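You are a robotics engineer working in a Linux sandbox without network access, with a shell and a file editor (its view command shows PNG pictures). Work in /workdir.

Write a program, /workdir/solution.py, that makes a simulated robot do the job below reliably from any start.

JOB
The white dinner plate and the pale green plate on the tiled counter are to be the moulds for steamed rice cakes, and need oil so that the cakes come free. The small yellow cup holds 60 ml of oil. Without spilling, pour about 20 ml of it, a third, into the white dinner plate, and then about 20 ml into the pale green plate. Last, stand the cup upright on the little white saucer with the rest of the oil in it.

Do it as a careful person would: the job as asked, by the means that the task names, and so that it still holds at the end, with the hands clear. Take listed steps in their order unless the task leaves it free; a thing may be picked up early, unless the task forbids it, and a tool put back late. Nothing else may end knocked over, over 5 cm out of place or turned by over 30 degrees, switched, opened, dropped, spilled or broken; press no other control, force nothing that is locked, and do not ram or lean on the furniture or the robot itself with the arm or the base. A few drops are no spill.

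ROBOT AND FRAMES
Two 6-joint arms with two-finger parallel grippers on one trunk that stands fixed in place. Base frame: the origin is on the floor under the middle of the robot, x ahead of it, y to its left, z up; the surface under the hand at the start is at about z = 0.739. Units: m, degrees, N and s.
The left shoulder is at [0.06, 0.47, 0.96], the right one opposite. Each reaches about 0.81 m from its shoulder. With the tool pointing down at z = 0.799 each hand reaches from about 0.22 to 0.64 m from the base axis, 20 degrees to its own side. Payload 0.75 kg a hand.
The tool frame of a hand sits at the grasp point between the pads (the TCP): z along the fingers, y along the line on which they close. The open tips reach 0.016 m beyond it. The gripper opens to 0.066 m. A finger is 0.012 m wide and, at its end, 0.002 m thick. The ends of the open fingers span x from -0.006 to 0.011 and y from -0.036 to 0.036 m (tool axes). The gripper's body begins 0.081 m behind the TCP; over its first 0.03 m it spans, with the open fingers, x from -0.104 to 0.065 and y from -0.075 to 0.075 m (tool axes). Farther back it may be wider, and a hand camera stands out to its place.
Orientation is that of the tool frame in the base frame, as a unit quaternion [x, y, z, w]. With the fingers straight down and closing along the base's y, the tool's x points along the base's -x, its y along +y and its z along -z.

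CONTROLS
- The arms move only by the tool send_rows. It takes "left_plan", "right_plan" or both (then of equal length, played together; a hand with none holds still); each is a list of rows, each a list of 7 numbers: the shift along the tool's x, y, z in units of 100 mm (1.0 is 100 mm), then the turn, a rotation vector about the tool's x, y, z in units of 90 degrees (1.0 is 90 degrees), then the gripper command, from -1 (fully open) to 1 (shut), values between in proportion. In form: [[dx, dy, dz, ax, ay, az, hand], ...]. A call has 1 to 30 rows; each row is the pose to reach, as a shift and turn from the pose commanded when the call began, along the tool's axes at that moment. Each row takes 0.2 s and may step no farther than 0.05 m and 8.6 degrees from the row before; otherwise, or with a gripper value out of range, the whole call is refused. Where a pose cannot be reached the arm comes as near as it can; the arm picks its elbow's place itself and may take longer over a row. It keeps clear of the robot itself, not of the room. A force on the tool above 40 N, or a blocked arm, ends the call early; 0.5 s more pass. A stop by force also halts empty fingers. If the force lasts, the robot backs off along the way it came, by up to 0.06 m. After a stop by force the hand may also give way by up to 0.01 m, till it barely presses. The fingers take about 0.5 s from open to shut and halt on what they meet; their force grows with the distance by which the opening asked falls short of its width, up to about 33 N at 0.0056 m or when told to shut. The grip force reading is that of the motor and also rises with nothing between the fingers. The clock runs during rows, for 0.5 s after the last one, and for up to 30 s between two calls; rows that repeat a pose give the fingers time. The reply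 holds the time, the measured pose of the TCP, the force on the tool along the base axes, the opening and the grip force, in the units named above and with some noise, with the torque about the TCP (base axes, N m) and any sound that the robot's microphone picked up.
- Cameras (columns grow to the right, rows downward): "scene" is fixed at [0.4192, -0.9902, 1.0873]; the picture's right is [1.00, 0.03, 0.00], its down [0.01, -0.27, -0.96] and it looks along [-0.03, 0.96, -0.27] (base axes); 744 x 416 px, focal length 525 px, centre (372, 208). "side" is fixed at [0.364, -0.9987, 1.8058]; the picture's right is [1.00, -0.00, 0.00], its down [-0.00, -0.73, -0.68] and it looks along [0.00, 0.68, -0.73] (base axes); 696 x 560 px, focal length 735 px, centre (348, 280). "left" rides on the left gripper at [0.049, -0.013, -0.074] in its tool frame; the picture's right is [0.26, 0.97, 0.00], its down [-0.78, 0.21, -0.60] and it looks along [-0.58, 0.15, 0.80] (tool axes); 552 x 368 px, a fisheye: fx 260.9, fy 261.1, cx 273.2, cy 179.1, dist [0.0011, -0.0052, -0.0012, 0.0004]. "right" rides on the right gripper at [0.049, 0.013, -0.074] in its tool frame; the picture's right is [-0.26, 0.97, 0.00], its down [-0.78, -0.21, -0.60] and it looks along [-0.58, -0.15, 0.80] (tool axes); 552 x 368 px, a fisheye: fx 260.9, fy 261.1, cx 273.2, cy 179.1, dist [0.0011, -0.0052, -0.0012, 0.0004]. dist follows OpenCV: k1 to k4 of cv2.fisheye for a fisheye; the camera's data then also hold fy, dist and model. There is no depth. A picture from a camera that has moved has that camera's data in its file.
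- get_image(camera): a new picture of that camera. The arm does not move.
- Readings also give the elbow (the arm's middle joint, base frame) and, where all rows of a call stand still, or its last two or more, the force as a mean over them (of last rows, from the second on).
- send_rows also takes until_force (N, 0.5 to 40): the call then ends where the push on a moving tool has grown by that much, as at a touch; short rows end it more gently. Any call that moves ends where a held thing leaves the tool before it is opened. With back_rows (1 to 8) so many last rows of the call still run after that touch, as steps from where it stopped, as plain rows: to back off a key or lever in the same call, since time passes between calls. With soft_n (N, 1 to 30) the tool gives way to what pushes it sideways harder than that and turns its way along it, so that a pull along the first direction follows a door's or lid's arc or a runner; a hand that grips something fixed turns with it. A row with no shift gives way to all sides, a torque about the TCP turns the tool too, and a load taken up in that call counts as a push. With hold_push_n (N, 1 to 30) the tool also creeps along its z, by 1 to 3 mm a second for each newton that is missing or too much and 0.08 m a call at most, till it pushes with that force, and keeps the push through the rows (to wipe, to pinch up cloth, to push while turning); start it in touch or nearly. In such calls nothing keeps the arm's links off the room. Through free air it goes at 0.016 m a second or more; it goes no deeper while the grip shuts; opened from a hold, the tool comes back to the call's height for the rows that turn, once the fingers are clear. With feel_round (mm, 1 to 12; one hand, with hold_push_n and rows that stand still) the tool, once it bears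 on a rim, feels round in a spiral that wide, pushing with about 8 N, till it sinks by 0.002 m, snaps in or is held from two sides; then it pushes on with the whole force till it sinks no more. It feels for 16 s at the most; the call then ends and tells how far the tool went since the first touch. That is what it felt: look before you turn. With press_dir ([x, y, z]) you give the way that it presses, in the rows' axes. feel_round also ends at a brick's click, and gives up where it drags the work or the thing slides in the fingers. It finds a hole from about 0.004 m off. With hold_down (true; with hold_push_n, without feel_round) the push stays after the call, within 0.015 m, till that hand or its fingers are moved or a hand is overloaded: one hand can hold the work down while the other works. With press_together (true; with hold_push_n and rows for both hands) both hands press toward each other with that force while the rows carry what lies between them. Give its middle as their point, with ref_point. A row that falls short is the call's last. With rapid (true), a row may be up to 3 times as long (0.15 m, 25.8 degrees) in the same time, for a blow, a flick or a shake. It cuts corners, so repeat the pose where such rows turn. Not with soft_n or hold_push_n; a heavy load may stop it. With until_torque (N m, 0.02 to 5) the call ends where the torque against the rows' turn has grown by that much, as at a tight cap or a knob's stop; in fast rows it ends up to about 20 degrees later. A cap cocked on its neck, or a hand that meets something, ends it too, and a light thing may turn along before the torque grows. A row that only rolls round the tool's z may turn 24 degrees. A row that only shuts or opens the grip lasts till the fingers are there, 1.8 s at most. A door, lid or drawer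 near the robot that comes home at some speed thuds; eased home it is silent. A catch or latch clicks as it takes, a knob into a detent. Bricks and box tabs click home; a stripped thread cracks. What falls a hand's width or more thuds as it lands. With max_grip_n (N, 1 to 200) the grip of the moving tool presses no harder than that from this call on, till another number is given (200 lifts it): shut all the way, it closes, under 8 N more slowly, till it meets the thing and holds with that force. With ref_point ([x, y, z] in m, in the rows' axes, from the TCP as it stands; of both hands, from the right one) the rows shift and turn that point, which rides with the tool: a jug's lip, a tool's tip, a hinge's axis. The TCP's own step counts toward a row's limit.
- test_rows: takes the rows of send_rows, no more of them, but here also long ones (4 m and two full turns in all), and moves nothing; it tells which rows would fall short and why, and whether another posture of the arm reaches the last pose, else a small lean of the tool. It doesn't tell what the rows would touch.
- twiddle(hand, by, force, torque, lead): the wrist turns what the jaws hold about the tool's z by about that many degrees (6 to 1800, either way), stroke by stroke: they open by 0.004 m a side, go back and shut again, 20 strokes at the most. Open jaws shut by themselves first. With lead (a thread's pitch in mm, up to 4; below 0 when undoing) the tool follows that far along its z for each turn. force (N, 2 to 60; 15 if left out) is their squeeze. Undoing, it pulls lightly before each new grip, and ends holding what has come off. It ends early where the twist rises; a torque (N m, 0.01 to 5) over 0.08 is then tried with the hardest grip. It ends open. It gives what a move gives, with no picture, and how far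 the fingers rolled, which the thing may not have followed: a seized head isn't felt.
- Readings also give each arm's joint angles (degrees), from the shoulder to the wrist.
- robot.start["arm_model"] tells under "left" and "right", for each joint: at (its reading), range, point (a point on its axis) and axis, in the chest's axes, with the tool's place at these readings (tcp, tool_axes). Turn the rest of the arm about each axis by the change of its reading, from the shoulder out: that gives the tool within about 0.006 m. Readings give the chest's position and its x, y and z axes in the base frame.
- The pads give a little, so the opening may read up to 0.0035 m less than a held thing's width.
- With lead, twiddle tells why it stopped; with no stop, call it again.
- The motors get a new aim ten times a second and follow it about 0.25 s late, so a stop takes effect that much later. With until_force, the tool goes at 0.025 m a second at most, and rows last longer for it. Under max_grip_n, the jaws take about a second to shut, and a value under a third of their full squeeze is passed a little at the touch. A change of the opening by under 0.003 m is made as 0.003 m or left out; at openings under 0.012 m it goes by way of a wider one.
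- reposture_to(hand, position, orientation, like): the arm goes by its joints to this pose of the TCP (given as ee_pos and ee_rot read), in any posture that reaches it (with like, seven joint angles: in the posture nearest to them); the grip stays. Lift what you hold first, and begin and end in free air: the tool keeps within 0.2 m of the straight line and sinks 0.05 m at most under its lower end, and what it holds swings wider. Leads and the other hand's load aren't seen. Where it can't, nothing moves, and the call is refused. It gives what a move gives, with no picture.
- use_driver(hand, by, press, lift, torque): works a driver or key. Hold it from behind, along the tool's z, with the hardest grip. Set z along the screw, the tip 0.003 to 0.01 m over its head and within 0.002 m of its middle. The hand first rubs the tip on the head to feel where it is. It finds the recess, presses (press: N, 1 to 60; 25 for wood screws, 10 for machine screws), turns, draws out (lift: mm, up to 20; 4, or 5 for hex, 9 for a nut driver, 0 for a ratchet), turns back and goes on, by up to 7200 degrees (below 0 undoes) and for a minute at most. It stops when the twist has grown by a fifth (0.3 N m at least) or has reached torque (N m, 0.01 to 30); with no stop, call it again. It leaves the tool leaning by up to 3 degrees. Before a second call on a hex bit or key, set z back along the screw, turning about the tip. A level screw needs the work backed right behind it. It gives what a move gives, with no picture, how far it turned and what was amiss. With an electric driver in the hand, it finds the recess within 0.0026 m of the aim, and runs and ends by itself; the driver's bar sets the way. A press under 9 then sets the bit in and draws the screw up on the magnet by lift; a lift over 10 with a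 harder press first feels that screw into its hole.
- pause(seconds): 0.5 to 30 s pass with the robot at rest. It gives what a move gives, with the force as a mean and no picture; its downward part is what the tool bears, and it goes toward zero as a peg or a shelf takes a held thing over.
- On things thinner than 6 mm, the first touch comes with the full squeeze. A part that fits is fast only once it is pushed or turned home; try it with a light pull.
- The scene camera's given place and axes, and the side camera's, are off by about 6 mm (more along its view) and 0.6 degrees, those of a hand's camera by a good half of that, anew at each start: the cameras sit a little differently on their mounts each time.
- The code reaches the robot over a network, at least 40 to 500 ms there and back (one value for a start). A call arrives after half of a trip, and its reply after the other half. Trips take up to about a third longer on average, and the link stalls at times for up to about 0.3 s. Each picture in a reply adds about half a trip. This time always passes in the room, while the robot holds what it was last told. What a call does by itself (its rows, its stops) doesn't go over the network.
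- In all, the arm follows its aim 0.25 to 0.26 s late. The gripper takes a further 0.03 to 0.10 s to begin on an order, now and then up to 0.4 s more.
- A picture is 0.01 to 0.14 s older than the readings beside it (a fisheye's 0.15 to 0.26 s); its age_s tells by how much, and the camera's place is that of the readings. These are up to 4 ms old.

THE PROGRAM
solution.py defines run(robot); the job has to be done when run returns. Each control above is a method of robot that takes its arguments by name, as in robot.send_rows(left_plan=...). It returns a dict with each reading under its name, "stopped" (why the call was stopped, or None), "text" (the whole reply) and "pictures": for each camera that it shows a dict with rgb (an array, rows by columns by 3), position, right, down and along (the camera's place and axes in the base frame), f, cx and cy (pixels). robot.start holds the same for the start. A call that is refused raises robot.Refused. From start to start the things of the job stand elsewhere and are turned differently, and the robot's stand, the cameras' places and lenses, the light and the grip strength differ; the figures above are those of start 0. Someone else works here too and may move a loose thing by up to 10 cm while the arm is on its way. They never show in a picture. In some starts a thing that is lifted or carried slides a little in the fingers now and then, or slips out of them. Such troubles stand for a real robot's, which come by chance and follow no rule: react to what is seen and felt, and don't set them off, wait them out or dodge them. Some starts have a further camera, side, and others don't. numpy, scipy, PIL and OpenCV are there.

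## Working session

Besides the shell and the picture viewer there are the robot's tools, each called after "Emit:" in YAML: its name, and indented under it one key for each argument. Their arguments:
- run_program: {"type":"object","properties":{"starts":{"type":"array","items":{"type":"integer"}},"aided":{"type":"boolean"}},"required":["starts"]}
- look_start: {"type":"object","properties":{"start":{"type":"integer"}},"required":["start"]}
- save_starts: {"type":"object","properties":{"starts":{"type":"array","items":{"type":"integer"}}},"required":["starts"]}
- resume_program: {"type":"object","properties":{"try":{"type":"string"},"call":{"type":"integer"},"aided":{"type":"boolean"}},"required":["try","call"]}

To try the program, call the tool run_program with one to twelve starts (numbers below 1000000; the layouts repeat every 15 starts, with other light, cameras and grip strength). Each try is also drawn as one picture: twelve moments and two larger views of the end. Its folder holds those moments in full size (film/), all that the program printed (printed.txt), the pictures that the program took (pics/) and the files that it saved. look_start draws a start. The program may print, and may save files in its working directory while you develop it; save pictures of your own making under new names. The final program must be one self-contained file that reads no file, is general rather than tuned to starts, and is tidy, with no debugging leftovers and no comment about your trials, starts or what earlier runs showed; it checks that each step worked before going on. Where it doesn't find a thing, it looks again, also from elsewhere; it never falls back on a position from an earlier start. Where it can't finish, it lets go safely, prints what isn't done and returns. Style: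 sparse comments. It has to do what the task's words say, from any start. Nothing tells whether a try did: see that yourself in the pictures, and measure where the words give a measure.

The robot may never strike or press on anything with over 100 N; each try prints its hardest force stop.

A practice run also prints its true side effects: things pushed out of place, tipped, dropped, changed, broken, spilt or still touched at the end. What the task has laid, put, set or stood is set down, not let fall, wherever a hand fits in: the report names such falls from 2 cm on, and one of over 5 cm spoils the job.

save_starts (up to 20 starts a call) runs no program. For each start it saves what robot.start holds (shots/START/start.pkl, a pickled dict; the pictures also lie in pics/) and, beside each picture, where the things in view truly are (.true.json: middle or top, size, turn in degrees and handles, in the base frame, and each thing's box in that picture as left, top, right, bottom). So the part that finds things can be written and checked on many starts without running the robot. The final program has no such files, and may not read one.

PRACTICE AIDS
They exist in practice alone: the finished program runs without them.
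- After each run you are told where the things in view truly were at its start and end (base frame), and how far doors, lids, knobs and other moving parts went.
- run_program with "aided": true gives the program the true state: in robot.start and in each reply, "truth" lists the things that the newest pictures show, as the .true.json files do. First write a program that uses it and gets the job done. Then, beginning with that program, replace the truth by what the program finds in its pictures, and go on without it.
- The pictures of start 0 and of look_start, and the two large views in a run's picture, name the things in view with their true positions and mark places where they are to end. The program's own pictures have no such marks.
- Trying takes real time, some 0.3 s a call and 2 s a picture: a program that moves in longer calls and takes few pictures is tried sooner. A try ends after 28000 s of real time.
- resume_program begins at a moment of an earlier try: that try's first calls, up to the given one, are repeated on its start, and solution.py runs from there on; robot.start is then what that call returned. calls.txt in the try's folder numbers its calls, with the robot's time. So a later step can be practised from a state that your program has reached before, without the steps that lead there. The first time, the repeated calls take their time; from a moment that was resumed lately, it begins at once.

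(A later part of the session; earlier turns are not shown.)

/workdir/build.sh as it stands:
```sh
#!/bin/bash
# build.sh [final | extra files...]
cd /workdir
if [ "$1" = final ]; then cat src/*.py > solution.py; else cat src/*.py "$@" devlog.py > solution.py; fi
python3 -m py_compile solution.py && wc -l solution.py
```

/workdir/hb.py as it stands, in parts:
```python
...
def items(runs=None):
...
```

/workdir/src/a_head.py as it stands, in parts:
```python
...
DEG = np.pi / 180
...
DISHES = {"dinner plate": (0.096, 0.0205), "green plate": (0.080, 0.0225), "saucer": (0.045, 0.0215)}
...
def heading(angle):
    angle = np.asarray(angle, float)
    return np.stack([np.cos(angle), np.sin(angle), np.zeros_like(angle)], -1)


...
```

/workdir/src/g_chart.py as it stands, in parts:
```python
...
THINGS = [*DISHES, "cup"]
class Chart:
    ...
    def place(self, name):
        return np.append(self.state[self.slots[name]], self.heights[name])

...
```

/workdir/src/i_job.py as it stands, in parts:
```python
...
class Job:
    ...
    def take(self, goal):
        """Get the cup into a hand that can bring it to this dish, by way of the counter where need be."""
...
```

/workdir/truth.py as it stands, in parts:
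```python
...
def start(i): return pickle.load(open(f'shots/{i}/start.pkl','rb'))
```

```bash
cd /workdir && cat src/i_job.py
```

```text
FACINGS = np.arange(-180, 180, 10) * DEG
LEANS = np.array([-25, -18, -12, -6, 0, 4, 8, 12, 16, 20, 24, 28, 32, 36, 40, 45]) * DEG
OFFSETS = np.concatenate([np.arange(-40, 41, 10), np.arange(140, 221, 10)]) * DEG
# Places of the right hand from which to look: position, bearing of the view, lean. The first is its rest.
LOOKOUTS = [((0.38, -0.37, 1.04), 80, -10), ((0.34, -0.22, 1.00), 55, -10), ((0.33, -0.12, 1.00), 0, 0),
            ((0.44, -0.05, 1.00), 85, -10), ((0.32, -0.22, 0.98), -15, 5)]


def lean_of(hold):
    return np.arctan2(-hold[1][0], -hold[1][2])


def is_shallow(hold):
    return (hold[0] - PINCH) @ hold[1] < GRASP_DEPTH - 0.012


def slipped(hold, angle, slide):
    """A hold after the cup has slid out and pivoted between the pads."""
    pivot = turn((0, angle, 0))
    return PINCH + pivot @ (hold[0] - slide * hold[1] - PINCH), pivot @ hold[1]


def grasp_cost(lean, offsets, goal):
    """How ill a grasp suits its use; offsets are those of the handle from the tool's x."""
    behind = np.cos(offsets) < 0
    askew = np.abs(wrap(offsets + np.pi * behind))
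    if goal in PLATES:
        barred = behind | (askew > 52 * DEG) | (not -14 * DEG < lean < 16 * DEG)
        return np.where(barred, np.inf, 0.3 * (askew / (40 * DEG)) ** 2 + 0.3 * ((lean - 3 * DEG) / (10 * DEG)) ** 2)
    under_hand = (behind == (lean < 0)) & (abs(lean) > 14 * DEG)
    return np.where(under_hand, 0.6, 0.25) * (askew / (40 * DEG)) ** 4 + 0.5 * (lean / (30 * DEG)) ** 2


class Job:
    def __init__(self, robot):
        self.robot = robot
        self.chart = Chart()
        self.arms = [Arm(robot, side, self.chart.errors(side)) for side in ("right", "left")]
        self.unchecked_mounts = set(self.arms)
        self.overviews = []
        self.handle = None
        self.oil = self.share = self.last_tip = None
        self.poured = dict.fromkeys(PLATES, 0.0)
        self.tilt_error = dict.fromkeys(self.arms, 1.5 * DEG)

    def holder(self):
        return next((arm for arm in self.arms if arm.hold is not None), None)

    def look(self, arm, picture=None):
        view = arm.look(picture)
        self.chart.drift(arm.side)
        if arm in self.unchecked_mounts and arm.grip < 0 and self.chart.enter_fingertips(view):
            self.unchecked_mounts.remove(arm)
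        return view

    def sight_dish(self, view, name):
        """Find a dish, near its last place if it has one; gives the middle of its rim."""
        known, place = name in self.chart.known, self.chart.place(name)
        regions = [(place, (0.025, 0.025), 2), (place, (0.14, 0.14), 2)] if known else [((0.5, 0), (0.22, 0.44), 4)]
        fits = [fit_dish(view, name, middle) for region in regions for middle in dish_candidates(view, name, *region)]
        for dish in sorted(fits, key=lambda dish: -dish["seen"] * dish["fits"] ** 4):
            if is_dish(dish, known and np.linalg.norm(dish["middle"] - place) < 0.035):
                middle = self.chart.enter_point(view, name, dish["middle"], dish["cover"])
                if middle is not None:
                    return middle
        return None

    def sight_cup(self, view):
        """Find the cup where it stands, and its handle; gives the middle of its rim."""
        guesses = yellow_places(view)[:2]
        if "cup" in self.chart.known and np.linalg.norm(self.chart.place("cup") - view.position) < 0.25:
            guesses.insert(0, self.chart.place("cup"))
        for guess in guesses:
            cup = track_cup(view, [(guess, UP)], 0.024)
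            if not is_cup(cup) or angle_between(cup["axis"], UP) > 15 * DEG:
                continue
            votes, outward = handle_votes(view, cup)
            ray, axis = cup["middle"] - view.position, cup["axis"] @ view.axes
            middle, distance = ray @ view.axes, np.linalg.norm(ray)
            if self.chart.enter_point(view, "cup", cup["middle"], cup["cover"]) is None:
                continue
            if distance < 0.25 and self.chart.heights["cup"] < COUNTER + CUP_HEIGHT + 0.001:
                self.chart.enter_up(view, view.axes @ axis, 2 * DEG)
            if self.handle is not None:
                votes = votes + np.maximum(outward @ heading(self.handle), 0) ** 30
            if votes.max() > 2 or distance < 0.25:
                self.handle = bearing(outward[votes.argmax()])
            return view.position + view.axes @ middle
        return None

    def glimpse_cup(self, view):
        """Place the cup by its colour alone; tells whether it shows."""
        places = yellow_places(view)
        if places and ("cup" not in self.chart.known or np.linalg.norm(places[0] - self.chart.place("cup")) > 0.04):
            self.chart.put("cup", places[0])
        return bool(places)

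    def overview(self, arm, names, picture=None):
        """Take a picture and give those of the things that it shows."""
        view = self.look(arm, picture)
        self.overviews.append(view)
        found = {name for name in DISHES if name in names and self.sight_dish(view, name) is not None}
        if "cup" in names and (self.sight_cup(view) is not None or self.glimpse_cup(view)):
            found.add("cup")
        return found

    def go_to_lookout(self, arm, number):
        position, towards, lean = LOOKOUTS[number]
        mirror = 1 if arm.side == "right" else -1
        place = np.array(position) * (1, mirror, 1)
        if number or not arm.parked:
            arm.move(stance(hold_at(lean * DEG), place, mirror * towards * DEG + np.pi))
        arm.parked = number == 0

    def park(self, arm):
        if arm.hold is None:
            self.go_to_lookout(arm, 0)

    def make_room(self, arm):
        self.park(self.arms[arm is self.arms[0]])

    def search(self, names):
        """Look from one place after another, with the free hands, till these things are seen."""
        missing = set(names)
        free = [arm for arm in self.arms if arm.hold is None]
        if self.holder():
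            self.stand_aside(self.holder())
        for number in range(len(LOOKOUTS)):
            for arm in free:
                self.make_room(arm)
                self.go_to_lookout(arm, number)
                missing -= self.overview(arm, missing)
                if not missing:
                    return
            self.chart.known -= missing
        raise Unfinished(f"the {' and the '.join(sorted(missing))} could not be found")

    def stand_aside(self, arm):
        """Carry the cup to the arm's own side of the counter."""
        place = arm.linkage.shoulder * (1, 0.85, 0) + (0.35, 0, COUNTER + CUP_HEIGHT + 1.5 * CARRY)
        strain = arm.strain(*stance(arm.hold, place, FACINGS)) - 0.1 * np.cos(FACINGS - arm.facing())
        arm.move(stance(arm.hold, place, FACINGS[strain.argmin()]))

    def survey(self):
        for arm in self.arms:
            self.overview(arm, THINGS, self.robot.start["pictures"].get(arm.side))
        for arm in self.arms:
            self.park(arm)
        for arm in self.arms:
            self.overview(arm, THINGS)
        if len(self.chart.known) < len(THINGS):
            self.search(set(THINGS) - self.chart.known)

    def spots(self):
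        """Places on the bare counter where the cup may stand, and how near each is to trouble."""
        for view in self.overviews:
            view.arm.aim(view)
        front = counter_front(self.overviews[:6])
        x, y = np.meshgrid(np.arange(0.3, 0.505, 0.015), np.arange(-0.18, 0.185, 0.015))
        places = np.column_stack([x.ravel(), y.ravel(), np.full(x.size, COUNTER + CUP_HEIGHT)])
        room = np.minimum(self.clearance(places) - 0.045, places[:, 0] - front - 0.045)
        return places[room > 0], 2 * np.clip(1 - room[room > 0] / 0.035, 0, 1) ** 2

    def clearance(self, points):
        return np.min([np.linalg.norm((points - self.chart.place(name))[..., :2], axis=-1) - radius
                       for name, (radius, _) in DISHES.items()], 0)

    def seat(self):
        """Where the rim of the cup will be on the saucer."""
        return flat(self.chart.place("saucer")) + (COUNTER + SAUCER_FLOOR + CUP_HEIGHT) * UP

    def goal_costs(self, arm, hold, goal):
        """For each facing, the cost of using this hold at a dish."""
        if goal == "saucer":
            return arm.effort(hold, self.seat(), FACINGS)
        plate = self.chart.place(goal)
        strain = np.max([arm.strain(*pouring(hold, plate, FACINGS, tilt * DEG)) for tilt in range(0, 70, 8)], 0)
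        # The hand comes down low beside the plate; the front and middle of the counter have room for it.
        hand = plate - 0.15 * heading(FACINGS)
        return strain + np.sum(np.clip((np.abs(hand[:, :2]) - (0.41, abs(plate[1]))) / (0.06, 0.12), 0, None) ** 2, 1)

    def grasp_costs(self, arm, places, handles, goal, onward):
        """Costs by lean, place and offset of taking the cup there; onward(hold) is the cost of what follows."""
        costs = np.full((len(LEANS), len(places), len(OFFSETS)), np.inf)
        for row, lean in zip(costs, LEANS):
            cost = grasp_cost(lean, OFFSETS, goal)
            if np.isfinite(cost.min()):
                cost = cost + onward(hold_at(lean))
            if np.isfinite(cost.min()):
                row[:] = cost + arm.effort(hold_at(lean), places[:, None], handles[:, None] - OFFSETS)
        return costs

    def direct_costs(self, arm, places, handles, goal):
        return self.grasp_costs(arm, places, handles, goal, lambda hold: self.goal_costs(arm, hold, goal).min())

    def gap(self, places):
        """How far places are from the farther shoulder."""
        return np.max([np.linalg.norm((places - arm.linkage.shoulder)[:, :2], axis=1) for arm in self.arms], 0)

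    def plan_grasp(self, goal):
        """The arm, hold and facing for the cup: one that serves the goal, or else one to bring it nearer."""
        place = self.chart.place("cup")[None]
        handle = np.array([np.pi if self.handle is None else self.handle])
        spots, risk = self.spots()
        between = spots[np.argsort(self.gap(spots) + 0.02 * risk)[:12], None]
        costs = np.array([[self.direct_costs(arm, place, handle, goal),
                           2.5 + self.grasp_costs(arm, place, handle, None,
                                                  lambda hold: arm.effort(hold, between, FACINGS).min(initial=np.inf))]
                          for arm in self.arms])
        if not np.isfinite(costs.min()):
            raise Unfinished("the cup is out of reach")
        number, _, lean, _, offset = np.unravel_index(costs.argmin(), costs.shape)
        return self.arms[number], hold_at(LEANS[lean]), handle[0] - OFFSETS[offset]

    def plan_spot(self, arm, goal):
        """Where and how to set the cup down so that a hand can take it again for the goal."""
        spots, risk = self.spots()
        handles = FACINGS + arm.offset
        crowded = self.clearance(spots[:, None] + 0.058 * heading(handles)) < 0.02
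        costs = np.where(crowded, np.inf, arm.effort(arm.hold, spots[:, None], FACINGS) + risk[:, None])
        costs += 0.05 * (1 - np.cos(FACINGS - arm.facing()))
        spot, facing = np.nonzero(np.isfinite(costs))
        if len(spot) == 0:
            raise Unfinished("there is no room on the counter for the cup")
        onward = 10 + 50 * self.gap(spots[spot])
        for taker in self.arms if goal else ():
            onward = np.minimum(onward, self.direct_costs(taker, spots[spot], handles[facing], goal).min((0, 2)))
        best = np.argmin(costs[spot, facing] + onward)
        return spots[spot[best]], FACINGS[facing[best]]

    def hold_serves(self, arm, goal):
        cost = self.goal_costs(arm, arm.hold, goal).min() + grasp_cost(lean_of(arm.hold), arm.offset, goal)
        return np.isfinite(cost) and not is_shallow(arm.hold)

    def take(self, goal):
        """Get the cup into a hand that can bring it to this dish, by way of the counter where need be."""
        for _ in range(10):
            if not any(np.isfinite(self.goal_costs(arm, hold_at(lean), goal).min() + grasp_cost(lean, 0.0, goal))
                       for arm in self.arms for lean in LEANS):
                raise Unfinished(f"the {goal} is out of reach")
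            arm = self.holder()
            if arm is None:
                self.pick_up(goal)
            elif self.hold_serves(arm, goal):
                return arm
            else:
                self.put_aside(arm, goal)
        raise Unfinished(f"no hand could take the cup for the {goal}")

    def pick_up(self, goal):
        for _ in range(6):
            arm, hold, facing = self.plan_grasp(goal)
            place = planned = self.chart.place("cup")
            offset = None if self.handle is None else self.handle - facing
            self.make_room(arm)
            for height in (0.10, 0.05):
                arm.move(backed_off(stance(hold, place + 0.3 * (height - 0.05) * heading(facing), facing), height))
                view = self.look(arm)
                place = self.sight_cup(view)
                if (place is None or offset is None or np.linalg.norm(place - planned) > 0.03
                        or abs(wrap(self.handle - facing - offset)) > 11 * DEG
                        or not np.isfinite(arm.effort(hold, place, facing))):
                    break
            else:
                return self.close_on(arm, hold, place, facing)
            if height < 0.10:
                arm.move(backed_off(arm.pose(), 0.05))
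            if place is None and not (self.glimpse_cup(view) and np.linalg.norm(self.chart.place("cup") - planned) > 0.04):
                self.search(["cup"])
        raise Unfinished("the cup is not to be seen standing upright")

    def close_on(self, arm, hold, place, facing):
        for tolerance in (0.003, 0.004, 0.006):
            arm.settle(stance(hold, place, facing), 0.0025, 0.06)
            position, axes = arm.pose()
            seen = self.cup_in_hand(self.look(arm), ((place - position) @ axes, UP @ axes))
            if seen is None or np.linalg.norm(seen[0] - hold[0]) > 0.015:
                raise Upset("the cup is not between the fingers")
            place = position + axes @ seen[0]
            if np.abs(seen[0] - hold[0]).max() < tolerance:
                break
        else:
            raise Upset("the fingers could not be set round the cup")
        arm.set_grip(1, max_grip_n=3)
        arm.set_grip(1, max_grip_n=30)
        if not 0.044 < arm.width < 0.054:
            raise Upset("the fingers missed the cup")
        position, axes = arm.pose()
        arm.hold, arm.offset = ((place - position) @ axes * (1, 0, 1), UP @ axes), wrap(self.handle - facing)
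        self.chart.heights["cup"] = COUNTER + CUP_HEIGHT
        arm.settle(stance(arm.hold, place + CARRY * UP, facing), 0.007, 0.07)
        self.watch(arm)
        if is_shallow(arm.hold) and np.isfinite(arm.effort(arm.hold, place, facing)):
            self.set_down(arm, place, facing)

    def cup_in_hand(self, view, hold):
        """The cup's pose in the tool frame, sought near a guess and then wherever it may have slipped."""
        position, axes = view.tool
        for angles, slides in (((0, -6, 6), (0,)), (range(-24, 25, 8), (0, 0.012, 0.024))):
            holds = [slipped(hold, angle * DEG, slide) for slide in slides for angle in angles]
            cup = track_cup(view, [(position + axes @ middle, axes @ axis) for middle, axis in holds], 0.012)
            if is_cup(cup):
                return (cup["middle"] - position) @ axes, cup["axis"] @ axes
        return None

    def watch(self, arm):
        """Take a picture, see how the cup now sits in the fingers, and right it if it leans."""
        view = self.look(arm)
        arm.hold = self.cup_in_hand(view, arm.hold) or arm.hold
        arm.aim(view)
        if angle_between(view.held[1], UP) > 6 * DEG:
            arm.move(stance(arm.hold, view.held[0], arm.facing()))
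        return view

    def put_aside(self, arm, goal):
        self.make_room(arm)
        self.overview(self.arms[arm is self.arms[0]], DISHES)
        for _ in range(3):
            place, facing = self.plan_spot(arm, goal)
            arm.move(stance(arm.hold, place + CARRY * UP, facing))
            view = self.watch(arm)
            for name in DISHES:
                self.sight_dish(view, name)
            if self.clearance(place) > 0.036:
                return self.set_down(arm, place, facing)
        raise Upset("the dishes leave no room for the cup")

    def set_down(self, arm, place, facing):
        """Lower the cup till it sinks no more, let go and draw back."""
        heights = []
        for rise in np.arange(0.014, -0.03, -0.004):
            goal = stance(arm.hold, place + rise * UP, facing)
            arm.move(goal, 0.015 if heights else 0.04, learn=False)
            heights.append(arm.pose()[0][2])
            if len(heights) > 2 and heights[-3] - heights[-1] < 0.003 and heights[-1] - goal[0][2] > 0.004:
                break
        else:
            raise Upset("the cup met nothing to stand on")
        arm.relax()
        position, axes = arm.pose()
        self.chart.put("cup", position + axes @ arm.hold[0])
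        self.chart.heights["cup"] = place[2]
        self.handle = facing + arm.offset
        arm.set_grip(1, max_grip_n=2)
        self.let_go(arm)

    def let_go(self, arm):
        arm.hold = None
        arm.set_grip(-1)
        position, axes = arm.pose()
        if position[2] < COUNTER + 0.12:
            arm.move(backed_off((position, axes), 0.085), 0.1)

    def gauge(self, arm):
        """The oil in the held cup, in millilitres, or None."""
        readings = []
        for _ in range(4):
            view = self.watch(arm)
            depth = oil_depth(view, view.held)
            if depth is not None and oil_under(depth) < (self.oil or np.inf) + 3:
                readings.append(oil_under(depth))
            if len(readings) > 1 and abs(readings[-1] - readings[-2]) < 1.5:
                return np.mean(readings[-2:])
        return np.median(readings) if readings else None

    def take_stock(self, arm):
        """Gauge the oil; what has gone in the last tip is in that plate, and shows how true the tilt was."""
        left = self.gauge(arm)
        if self.last_tip:
            tipper, hold, plate, aim = self.last_tip
            left = left or aim
            if arm is tipper and angle_between(hold[1], arm.hold[1]) < 1.5 * DEG:
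                self.tilt_error[arm] += np.clip(tilt_leaving(aim) - tilt_leaving(left), -3 * DEG, 3 * DEG)
            self.poured[plate] += self.oil - left
        self.oil, self.last_tip = left or self.oil or 60.0, None
        self.share = self.share or (20 + self.oil / 3) / 2

    def come_over(self, dish):
        """Bring the cup over a dish that is seen to be there; gives the arm, its facing and the dish's middle."""
        stayed = False
        for _ in range(6):
            arm = self.take(dish)
            self.make_room(arm)
            best = np.argmin(self.goal_costs(arm, arm.hold, dish) + 0.05 * (1 - np.cos(FACINGS - arm.facing())))
            facing, planned = FACINGS[best], self.chart.place(dish)
            arm.move(pouring(arm.hold, planned, facing, 0.0) if dish in PLATES
                     else stance(arm.hold, self.seat() + CARRY * UP, facing))
            middle = self.sight_dish(self.watch(arm), dish)
            if is_shallow(arm.hold) or np.isinf(self.goal_costs(arm, arm.hold, dish)[best]):
                continue
            if middle is None and stayed:
                return arm, facing, planned
            if middle is None:
                self.search([dish])
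                stayed = np.linalg.norm(self.chart.place(dish) - planned) < 0.015
            elif np.linalg.norm(flat(middle - planned)) < 0.02:
                return arm, facing, middle
        raise Unfinished(f"the cup could not be brought over the {dish}")

    def tip(self, arm, plate, facing, tilt):
        """Tip the cup over a plate, let the oil run, and set it upright again."""
        arm.move(pouring(arm.hold, plate, facing, 0.0))
        onset = min(tilt_leaving(self.oil), tilt) - 3 * DEG
        times = np.cumsum([0, onset / (20 * DEG), (tilt - onset) / (10 * DEG)])
        tilts = np.interp(ramp(times[-1], 0.5) * times[-1], times, (0, onset, tilt))
        arm.follow([pouring(arm.hold, plate, facing, angle) for angle in tilts])
        arm.wait(3.0)
        arm.follow([pouring(arm.hold, plate, facing, tilt * (1 - share)) for share in ramp(tilt / (28 * DEG), 0.5)])
        # The film on the cup's wall has to run back before the oil is gauged.
        arm.wait(8.0)

    def pour(self, plate):
        for _ in range(6):
            self.take_stock(self.take(plate))
            owed = self.share - self.poured[plate]
            if owed < 1.6:
                return
            aim = self.oil - owed + 0.3
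            if aim < 5:
                raise Unfinished("too little oil is left in the cup")
            arm, facing, _ = self.come_over(plate)
            self.last_tip = arm, arm.hold, plate, aim
            self.tip(arm, self.chart.place(plate), facing, tilt_leaving(aim) + self.tilt_error[arm])
        raise Unfinished(f"too little oil ran into the {plate}")

    def stand_on_saucer(self):
        arm, facing, middle = self.come_over("saucer")
        # The handle reaches over the saucer's rim, so the cup stands a little off the middle.
        self.set_down(arm, flat(middle) + self.seat()[2] * UP - 0.008 * heading(facing + arm.offset), facing)
        for _ in range(3):
            view = self.look(arm)
            place = self.sight_cup(view)
            self.sight_dish(view, "saucer")
            if place is not None and np.linalg.norm(flat(place - self.chart.place("saucer"))) < 0.028:
                return
            arm.move(backed_off(arm.pose(), 0.02))
        raise Upset("the cup does not stand on the saucer")

    def regain(self):
        """After a mishap, bring the hands to where a step can begin."""
        for arm in self.arms:
            position, axes = arm.pose()
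            if arm.hold is not None:
                place = position + axes @ arm.hold[0]
                arm.move(stance(arm.hold, flat(place) + max(place[2], COUNTER + CUP_HEIGHT + CARRY) * UP, arm.facing()))
                self.watch(arm)
            elif not arm.parked:
                if arm.grip > 0:
                    self.chart.put("cup", position)
                    self.handle = None
                self.let_go(arm)

    def persist(self, step, *arguments):
        for attempt in range(5):
            try:
                if attempt:
                    self.regain()
                return step(*arguments)
            except Upset as upset:
                trouble = upset
        raise Unfinished(str(trouble))

    def withdraw(self):
        """Leave the cup standing and take both hands away."""
        if self.holder():
            self.regain()
            self.put_aside(self.holder(), None)
        for arm in self.arms:
            self.park(arm)


def run(robot):
    job = Job(robot)
    steps = [("finding the things", job.survey), ("oil in the dinner plate", job.pour, "dinner plate"),
             ("oil in the green plate", job.pour, "green plate"), ("the cup on the saucer", job.stand_on_saucer)]
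    try:
        while steps:
            job.persist(*steps[0][1:])
            steps.pop(0)
    except (Unfinished, robot.Refused) as trouble:
        print(f"Not done: {', '.join(step[0] for step in steps)}. Reason: {trouble}.")
    try:
        job.persist(job.withdraw)
    except (Unfinished, robot.Refused) as trouble:
        print(f"The hands could not be taken clear: {trouble}.")
```

```bash
cd /workdir && cat devlog.py && cat tr.sh && ls && ls runs 2>/dev/null | tail -15
```

```text
# ---- development logging ----
import pickle, time as _time, traceback as _tb, sys as _sys
_LOG, _OUT, _S = [], [], {"truth": {}, "n": 0, "calls": 0, "t": 0, "pic": {}}
_TN = {'dinner plate': 'dinner plate', 'green plate': 'cake plate', 'saucer': 'dipping saucer', 'cup': 'small cup'}
def _r(a, k=1000, d=1): return str(np.round(np.asarray(a, float) * k, d).tolist()).replace(',', '')
def _say(*a): _OUT.append(f"{_S['calls']:3d} {_S['t']:6.1f} " + ' '.join(str(x) for x in a))
def _true(name):
    t = _S["truth"].get(_TN[name])
    if t is None: return None
    return np.array(t['centre']) + .0275 * UP - .019 * heading(t['yaw'] * DEG) if name == 'cup' else np.array([*t['centre'][:2], COUNTER + DISHES[name][1]])
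class _Robot:
    def __init__(s, r):
        s.r = r; s.start = r.start; s.Refused = r.Refused; s.note(r.start)
    def note(s, r):
        for t in r.get('truth', []): _S["truth"][t['name']] = t
        _S['t'] = r.get('t', _S['t'])
    def __getattr__(s, name):
        def call(**kw):
            t = _time.time(); r = getattr(s.r, name)(**kw); _S['calls'] += 1; s.note(r)
            if name == 'get_image': _S['n'] += 1
            _LOG.append(dict(kind='call', name=name, call=_S['calls'], kw=kw, real=_time.time() - t,
                             reply={k: v for k, v in r.items() if k not in ('pictures', 'text')}))
            odd = {k: v for k, v in r.items() if v is not None and not k.startswith(('left_', 'right_', 'chest', 'truth', 'text', 'pictures', 'taken', 'left joints', 'right joints')) and k != 't'}
            if odd: _say('!!', name, str(odd)[:400])
            return r
        return call
def _wrap(cls, name, after=None, before=None):
    f = getattr(cls, name) if cls else globals()[name]
    def g(*a, **k):
        if before: before(*a, **k)
        try: r = f(*a, **k)
        except (Upset, Unfinished) as e:
            if not getattr(e, 'told', 0): e.told = 1; _say('EXC', name, repr(e))
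            raise
        if after: after(r, *a, **k)
        return r
    setattr(cls, name, g) if cls else globals().__setitem__(name, g)
def _follow(r, arm, poses, learn=True):
    p, R = arm.pose(); g = arm.within_reach(*poses[-1])
    _say(f'  move {arm.side} n={len(poses)} to', _r(g[0], d=0), 'err', _r(p - g[0]), _r(rotvec_of(R @ g[1].T), 1 / DEG), 'q', _r(arm.q, 1 / DEG, 0), 'lead', _r(arm.command - arm.q, 1 / DEG), 'w', arm.width)
    _LOG.append(dict(kind='move', call=_S['calls'], side=arm.side, path=np.array([arm.joints(*arm.within_reach(*x)) for x in poses]), q=arm.q.copy(), command=arm.command.copy(), loaded=arm.hold is not None, learn=learn))
_wrap(Arm, 'follow', _follow)
def _look(view, arm, picture=None):
    view.n = 0 if picture else _S['n']
    t = _S['truth'].get('small cup')
    _say(f'pic {view.n} {arm.side}', _sys._getframe(3).f_code.co_name, t and (t['centre'], t['yaw'], t.get('tilt')))
    _LOG.append(dict(kind='look', n=view.n, call=_S['calls'], side=arm.side, q=view.q, errors=arm.errors.copy(), mount=arm.mount, gain=arm.gain, hold=arm.hold, truth=dict(_S['truth']),
                     places={n: _S['job'].chart.place(n) for n in _S['job'].chart.known} if 'job' in _S else {}))
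_wrap(Arm, 'look', _look)
def _point(r, chart, view, name, point, doubt):
    doubt = np.sqrt(np.trace(doubt)) * 1e3
    t = _true(name)
    _say(f'    {name} seen', _r(point, d=0), 'REJECTED' if r is None else _r(r, d=0), '' if t is None else f'raw err {_r(point - t, d=0)} err {_r((point if r is None else r) - t, d=0)} map {_r((chart.place(name) - t)[:2], d=0)}', f'sd {doubt:.1f}', 'dq', _r(view.arm.errors[:6], 1 / DEG))
def _before_point(chart, view, name, point, doubt):
    _LOG.append(dict(kind='point', n=view.n, side=view.arm.side, q=view.q, name=name, local=(point - view.position) @ view.axes, doubt=doubt, true=_true(name), loaded=view.arm.hold is not None))
_wrap(Chart, 'enter_point', _point, _before_point)
_wrap(Chart, 'enter_up', lambda r, chart, view, up, doubt: _say('    up', _r(up[:2], 1 / DEG), r, 'dq', _r(view.arm.errors[:6], 1 / DEG)),
      lambda chart, view, up, doubt: _LOG.append(dict(kind='up', n=view.n, side=view.arm.side, q=view.q, local=up @ view.axes, loaded=view.arm.hold is not None)))
_wrap(Chart, 'enter_fingertips', lambda r, chart, view: _say('    tips', r, _r(view.arm.errors[6:9])))
_wrap(Chart, 'put', lambda r, chart, name, place: _say('    put', name, _r(place, d=0)))
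_wrap(Job, 'cup_in_hand', lambda r, job, view, hold: _say('    in hand', r and (_r(r[0]), _r(r[1][:2], 1 / DEG)), 'guess', _r(hold[0]), _r(hold[1][:2], 1 / DEG)))
_wrap(None, 'oil_depth', lambda r, view, cup: _say('    level', r and f"{oil_under(r):.1f}"))
_wrap(Job, 'sight_cup', lambda r, job, view: _say('    cup', r is not None, 'handle', job.handle is not None and round(wrap(job.handle) / DEG)))
_wrap(Job, 'plan_grasp', lambda r, job, goal: _say('PLAN grasp', goal, r[0].side, 'lean', round(lean_of(r[1]) / DEG), 'facing', round(wrap(r[2]) / DEG), 'handle', job.handle is not None and round(wrap(job.handle) / DEG)))
_wrap(Job, 'plan_spot', lambda r, job, arm, goal: _say('PLAN spot', goal, _r(r[0], d=0), round(r[1] / DEG), 'front', _r(counter_front(job.overviews[:6]), d=0)))
_wrap(Job, 'tip', None, lambda job, arm, plate, facing, tilt: _say('TIP', arm.side, f'facing {facing / DEG:.0f} tilt {tilt / DEG:.1f} oil {job.oil:.1f} err {job.tilt_error[arm] / DEG:.1f}'))
_wrap(Job, 'pour', lambda r, job, plate: _say('POURED', job.poured, job.oil))
_wrap(Job, 'take_stock', lambda r, job, arm: _say('STOCK', f'oil {job.oil:.1f}', {k: round(float(v), 1) for k, v in job.poured.items()}))
_wrap(Job, 'search', None, lambda job, names: _say('SEARCH', names))
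_wrap(Job, 'set_down', None, lambda job, arm, place, facing: _say('SET DOWN', _r(place, d=0)))
_wrap(Job, 'close_on', None, lambda job, arm, hold, place, facing: _say('CLOSE ON', _r(place, d=0)))
_wrap(Job, 'come_over'); _wrap(Job, 'persist'); _wrap(Job, 'take')
_wrap(Job, '__init__', lambda r, job, robot: _S.__setitem__('job', job))
_run = run
def run(robot):
    t = _time.time()
    try: _run(_Robot(robot))
    except Exception: _say(_tb.format_exc()); print(_tb.format_exc()[-600:])
    finally:
        _say('END', f'real {_time.time() - t:.0f}')
        job = _S['job']
        print('poured', {k: round(float(v), 1) for k, v in job.poured.items()}, 'left', job.oil and round(float(job.oil), 1), f"t {_S['t']} real {_time.time() - t:.0f}", [l[11:90] for l in _OUT if 'EXC' in l or 'SEARCH' in l or '!!' in l][:5])
        open('trace.txt', 'w').write('\n'.join(_OUT) + '\n'); pickle.dump(_LOG, open('log.pkl', 'wb'))
#!/bin/bash
# tr.sh run start from to : compact trace
awk -v a=$3 -v b=$4 '$1>=a && $1<=b' runs/$1_start$2/trace.txt | grep -v '    up \|tips' | sed 's/\.0\b//g; s/  */ /g; s/np.float64//g' | cut -c1-${5:-170}
__pycache__
base.py
build.sh
cam.py
cv.py
dev.py
devlog.py
e1.py
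e2.py
e3.py
e4.py
e5.py
ed.py
exp1.py
exp2.py
exp3.py
exp_cycles.py
exp_gauge.py
exp_slip.py
fake.py
g44.pkl
g45.pkl
hb.pkl
hb.py
mont.py
obs.pkl
pics
poses.pkl
rl.py
rows.pkl
runs
sets.py
shots
showlog.py
solution.py
src
src_old1
src_old2
start0
t1.py
t10.py
t11.py
t12.py
t13.py
t14.py
t15.py
t16.py
t17.py
t18.py
t19.py
t2.py
t20.py
t21.py
t22.py
t23.py
t3.py
t30.py
t31.py
t32.py
t33.py
t34.py
t35.py
t36.py
t4.py
t40.py
t41.py
t42.py
t43.py
t44.py
t45.py
t46.py
t5.py
t6.py
t7.py
t8.py
t9.py
tr.sh
truth.py
v
015_start25
015_start26
015_start6
016_start17
016_start22
017_start31
017_start36
017_start40
017_start41
017_start42
017_start43
017_start44
017_start47
017_start49
017_start53
```

```bash
cd /workdir && cat > exp_move.py <<'EOF'

# ---- experiment: act as if each thing had been moved just before the arm goes to it ----
_rng = np.random.default_rng(0)
_done = set()
def _fake(job, name):
    global _rng
    if name in _done: return
    if not _done: _rng = np.random.default_rng(int(np.asarray(job.robot.start['pictures']['scene']['rgb']).sum()) % 100000)
    _done.add(name)
    here = job.chart.place(name)
    radius = {'cup': .03, **{n: r for n, (r, _) in DISHES.items()}}
    for _ in range(300):
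        there = here + _rng.uniform(.06, .10) * heading(_rng.uniform(0, 2 * np.pi))
        if .31 < there[0] - radius[name] * .6 and there[0] < .56 and abs(there[1]) < .3 and all(np.linalg.norm((there - job.chart.place(n))[:2]) > radius[n] + radius[name] for n in THINGS if n != name): break
    else: return print('no room', name)
    job.chart.state[job.chart.slots[name]] = there[:2]
    if name == 'cup' and job.handle is not None: job.handle += _rng.uniform(-25, 25) * DEG
    print('fake', name, np.round((there - here)[:2] * 1000))
_pick, _come = Job.pick_up, Job.come_over
def _pick2(job, goal): _fake(job, 'cup'); return _pick(job, goal)
def _come2(job, dish): job.take(dish); _fake(job, dish); return _come(job, dish)
Job.pick_up, Job.come_over = _pick2, _come2
EOF
./build.sh exp_move.py
```

```text
1436 solution.py
```

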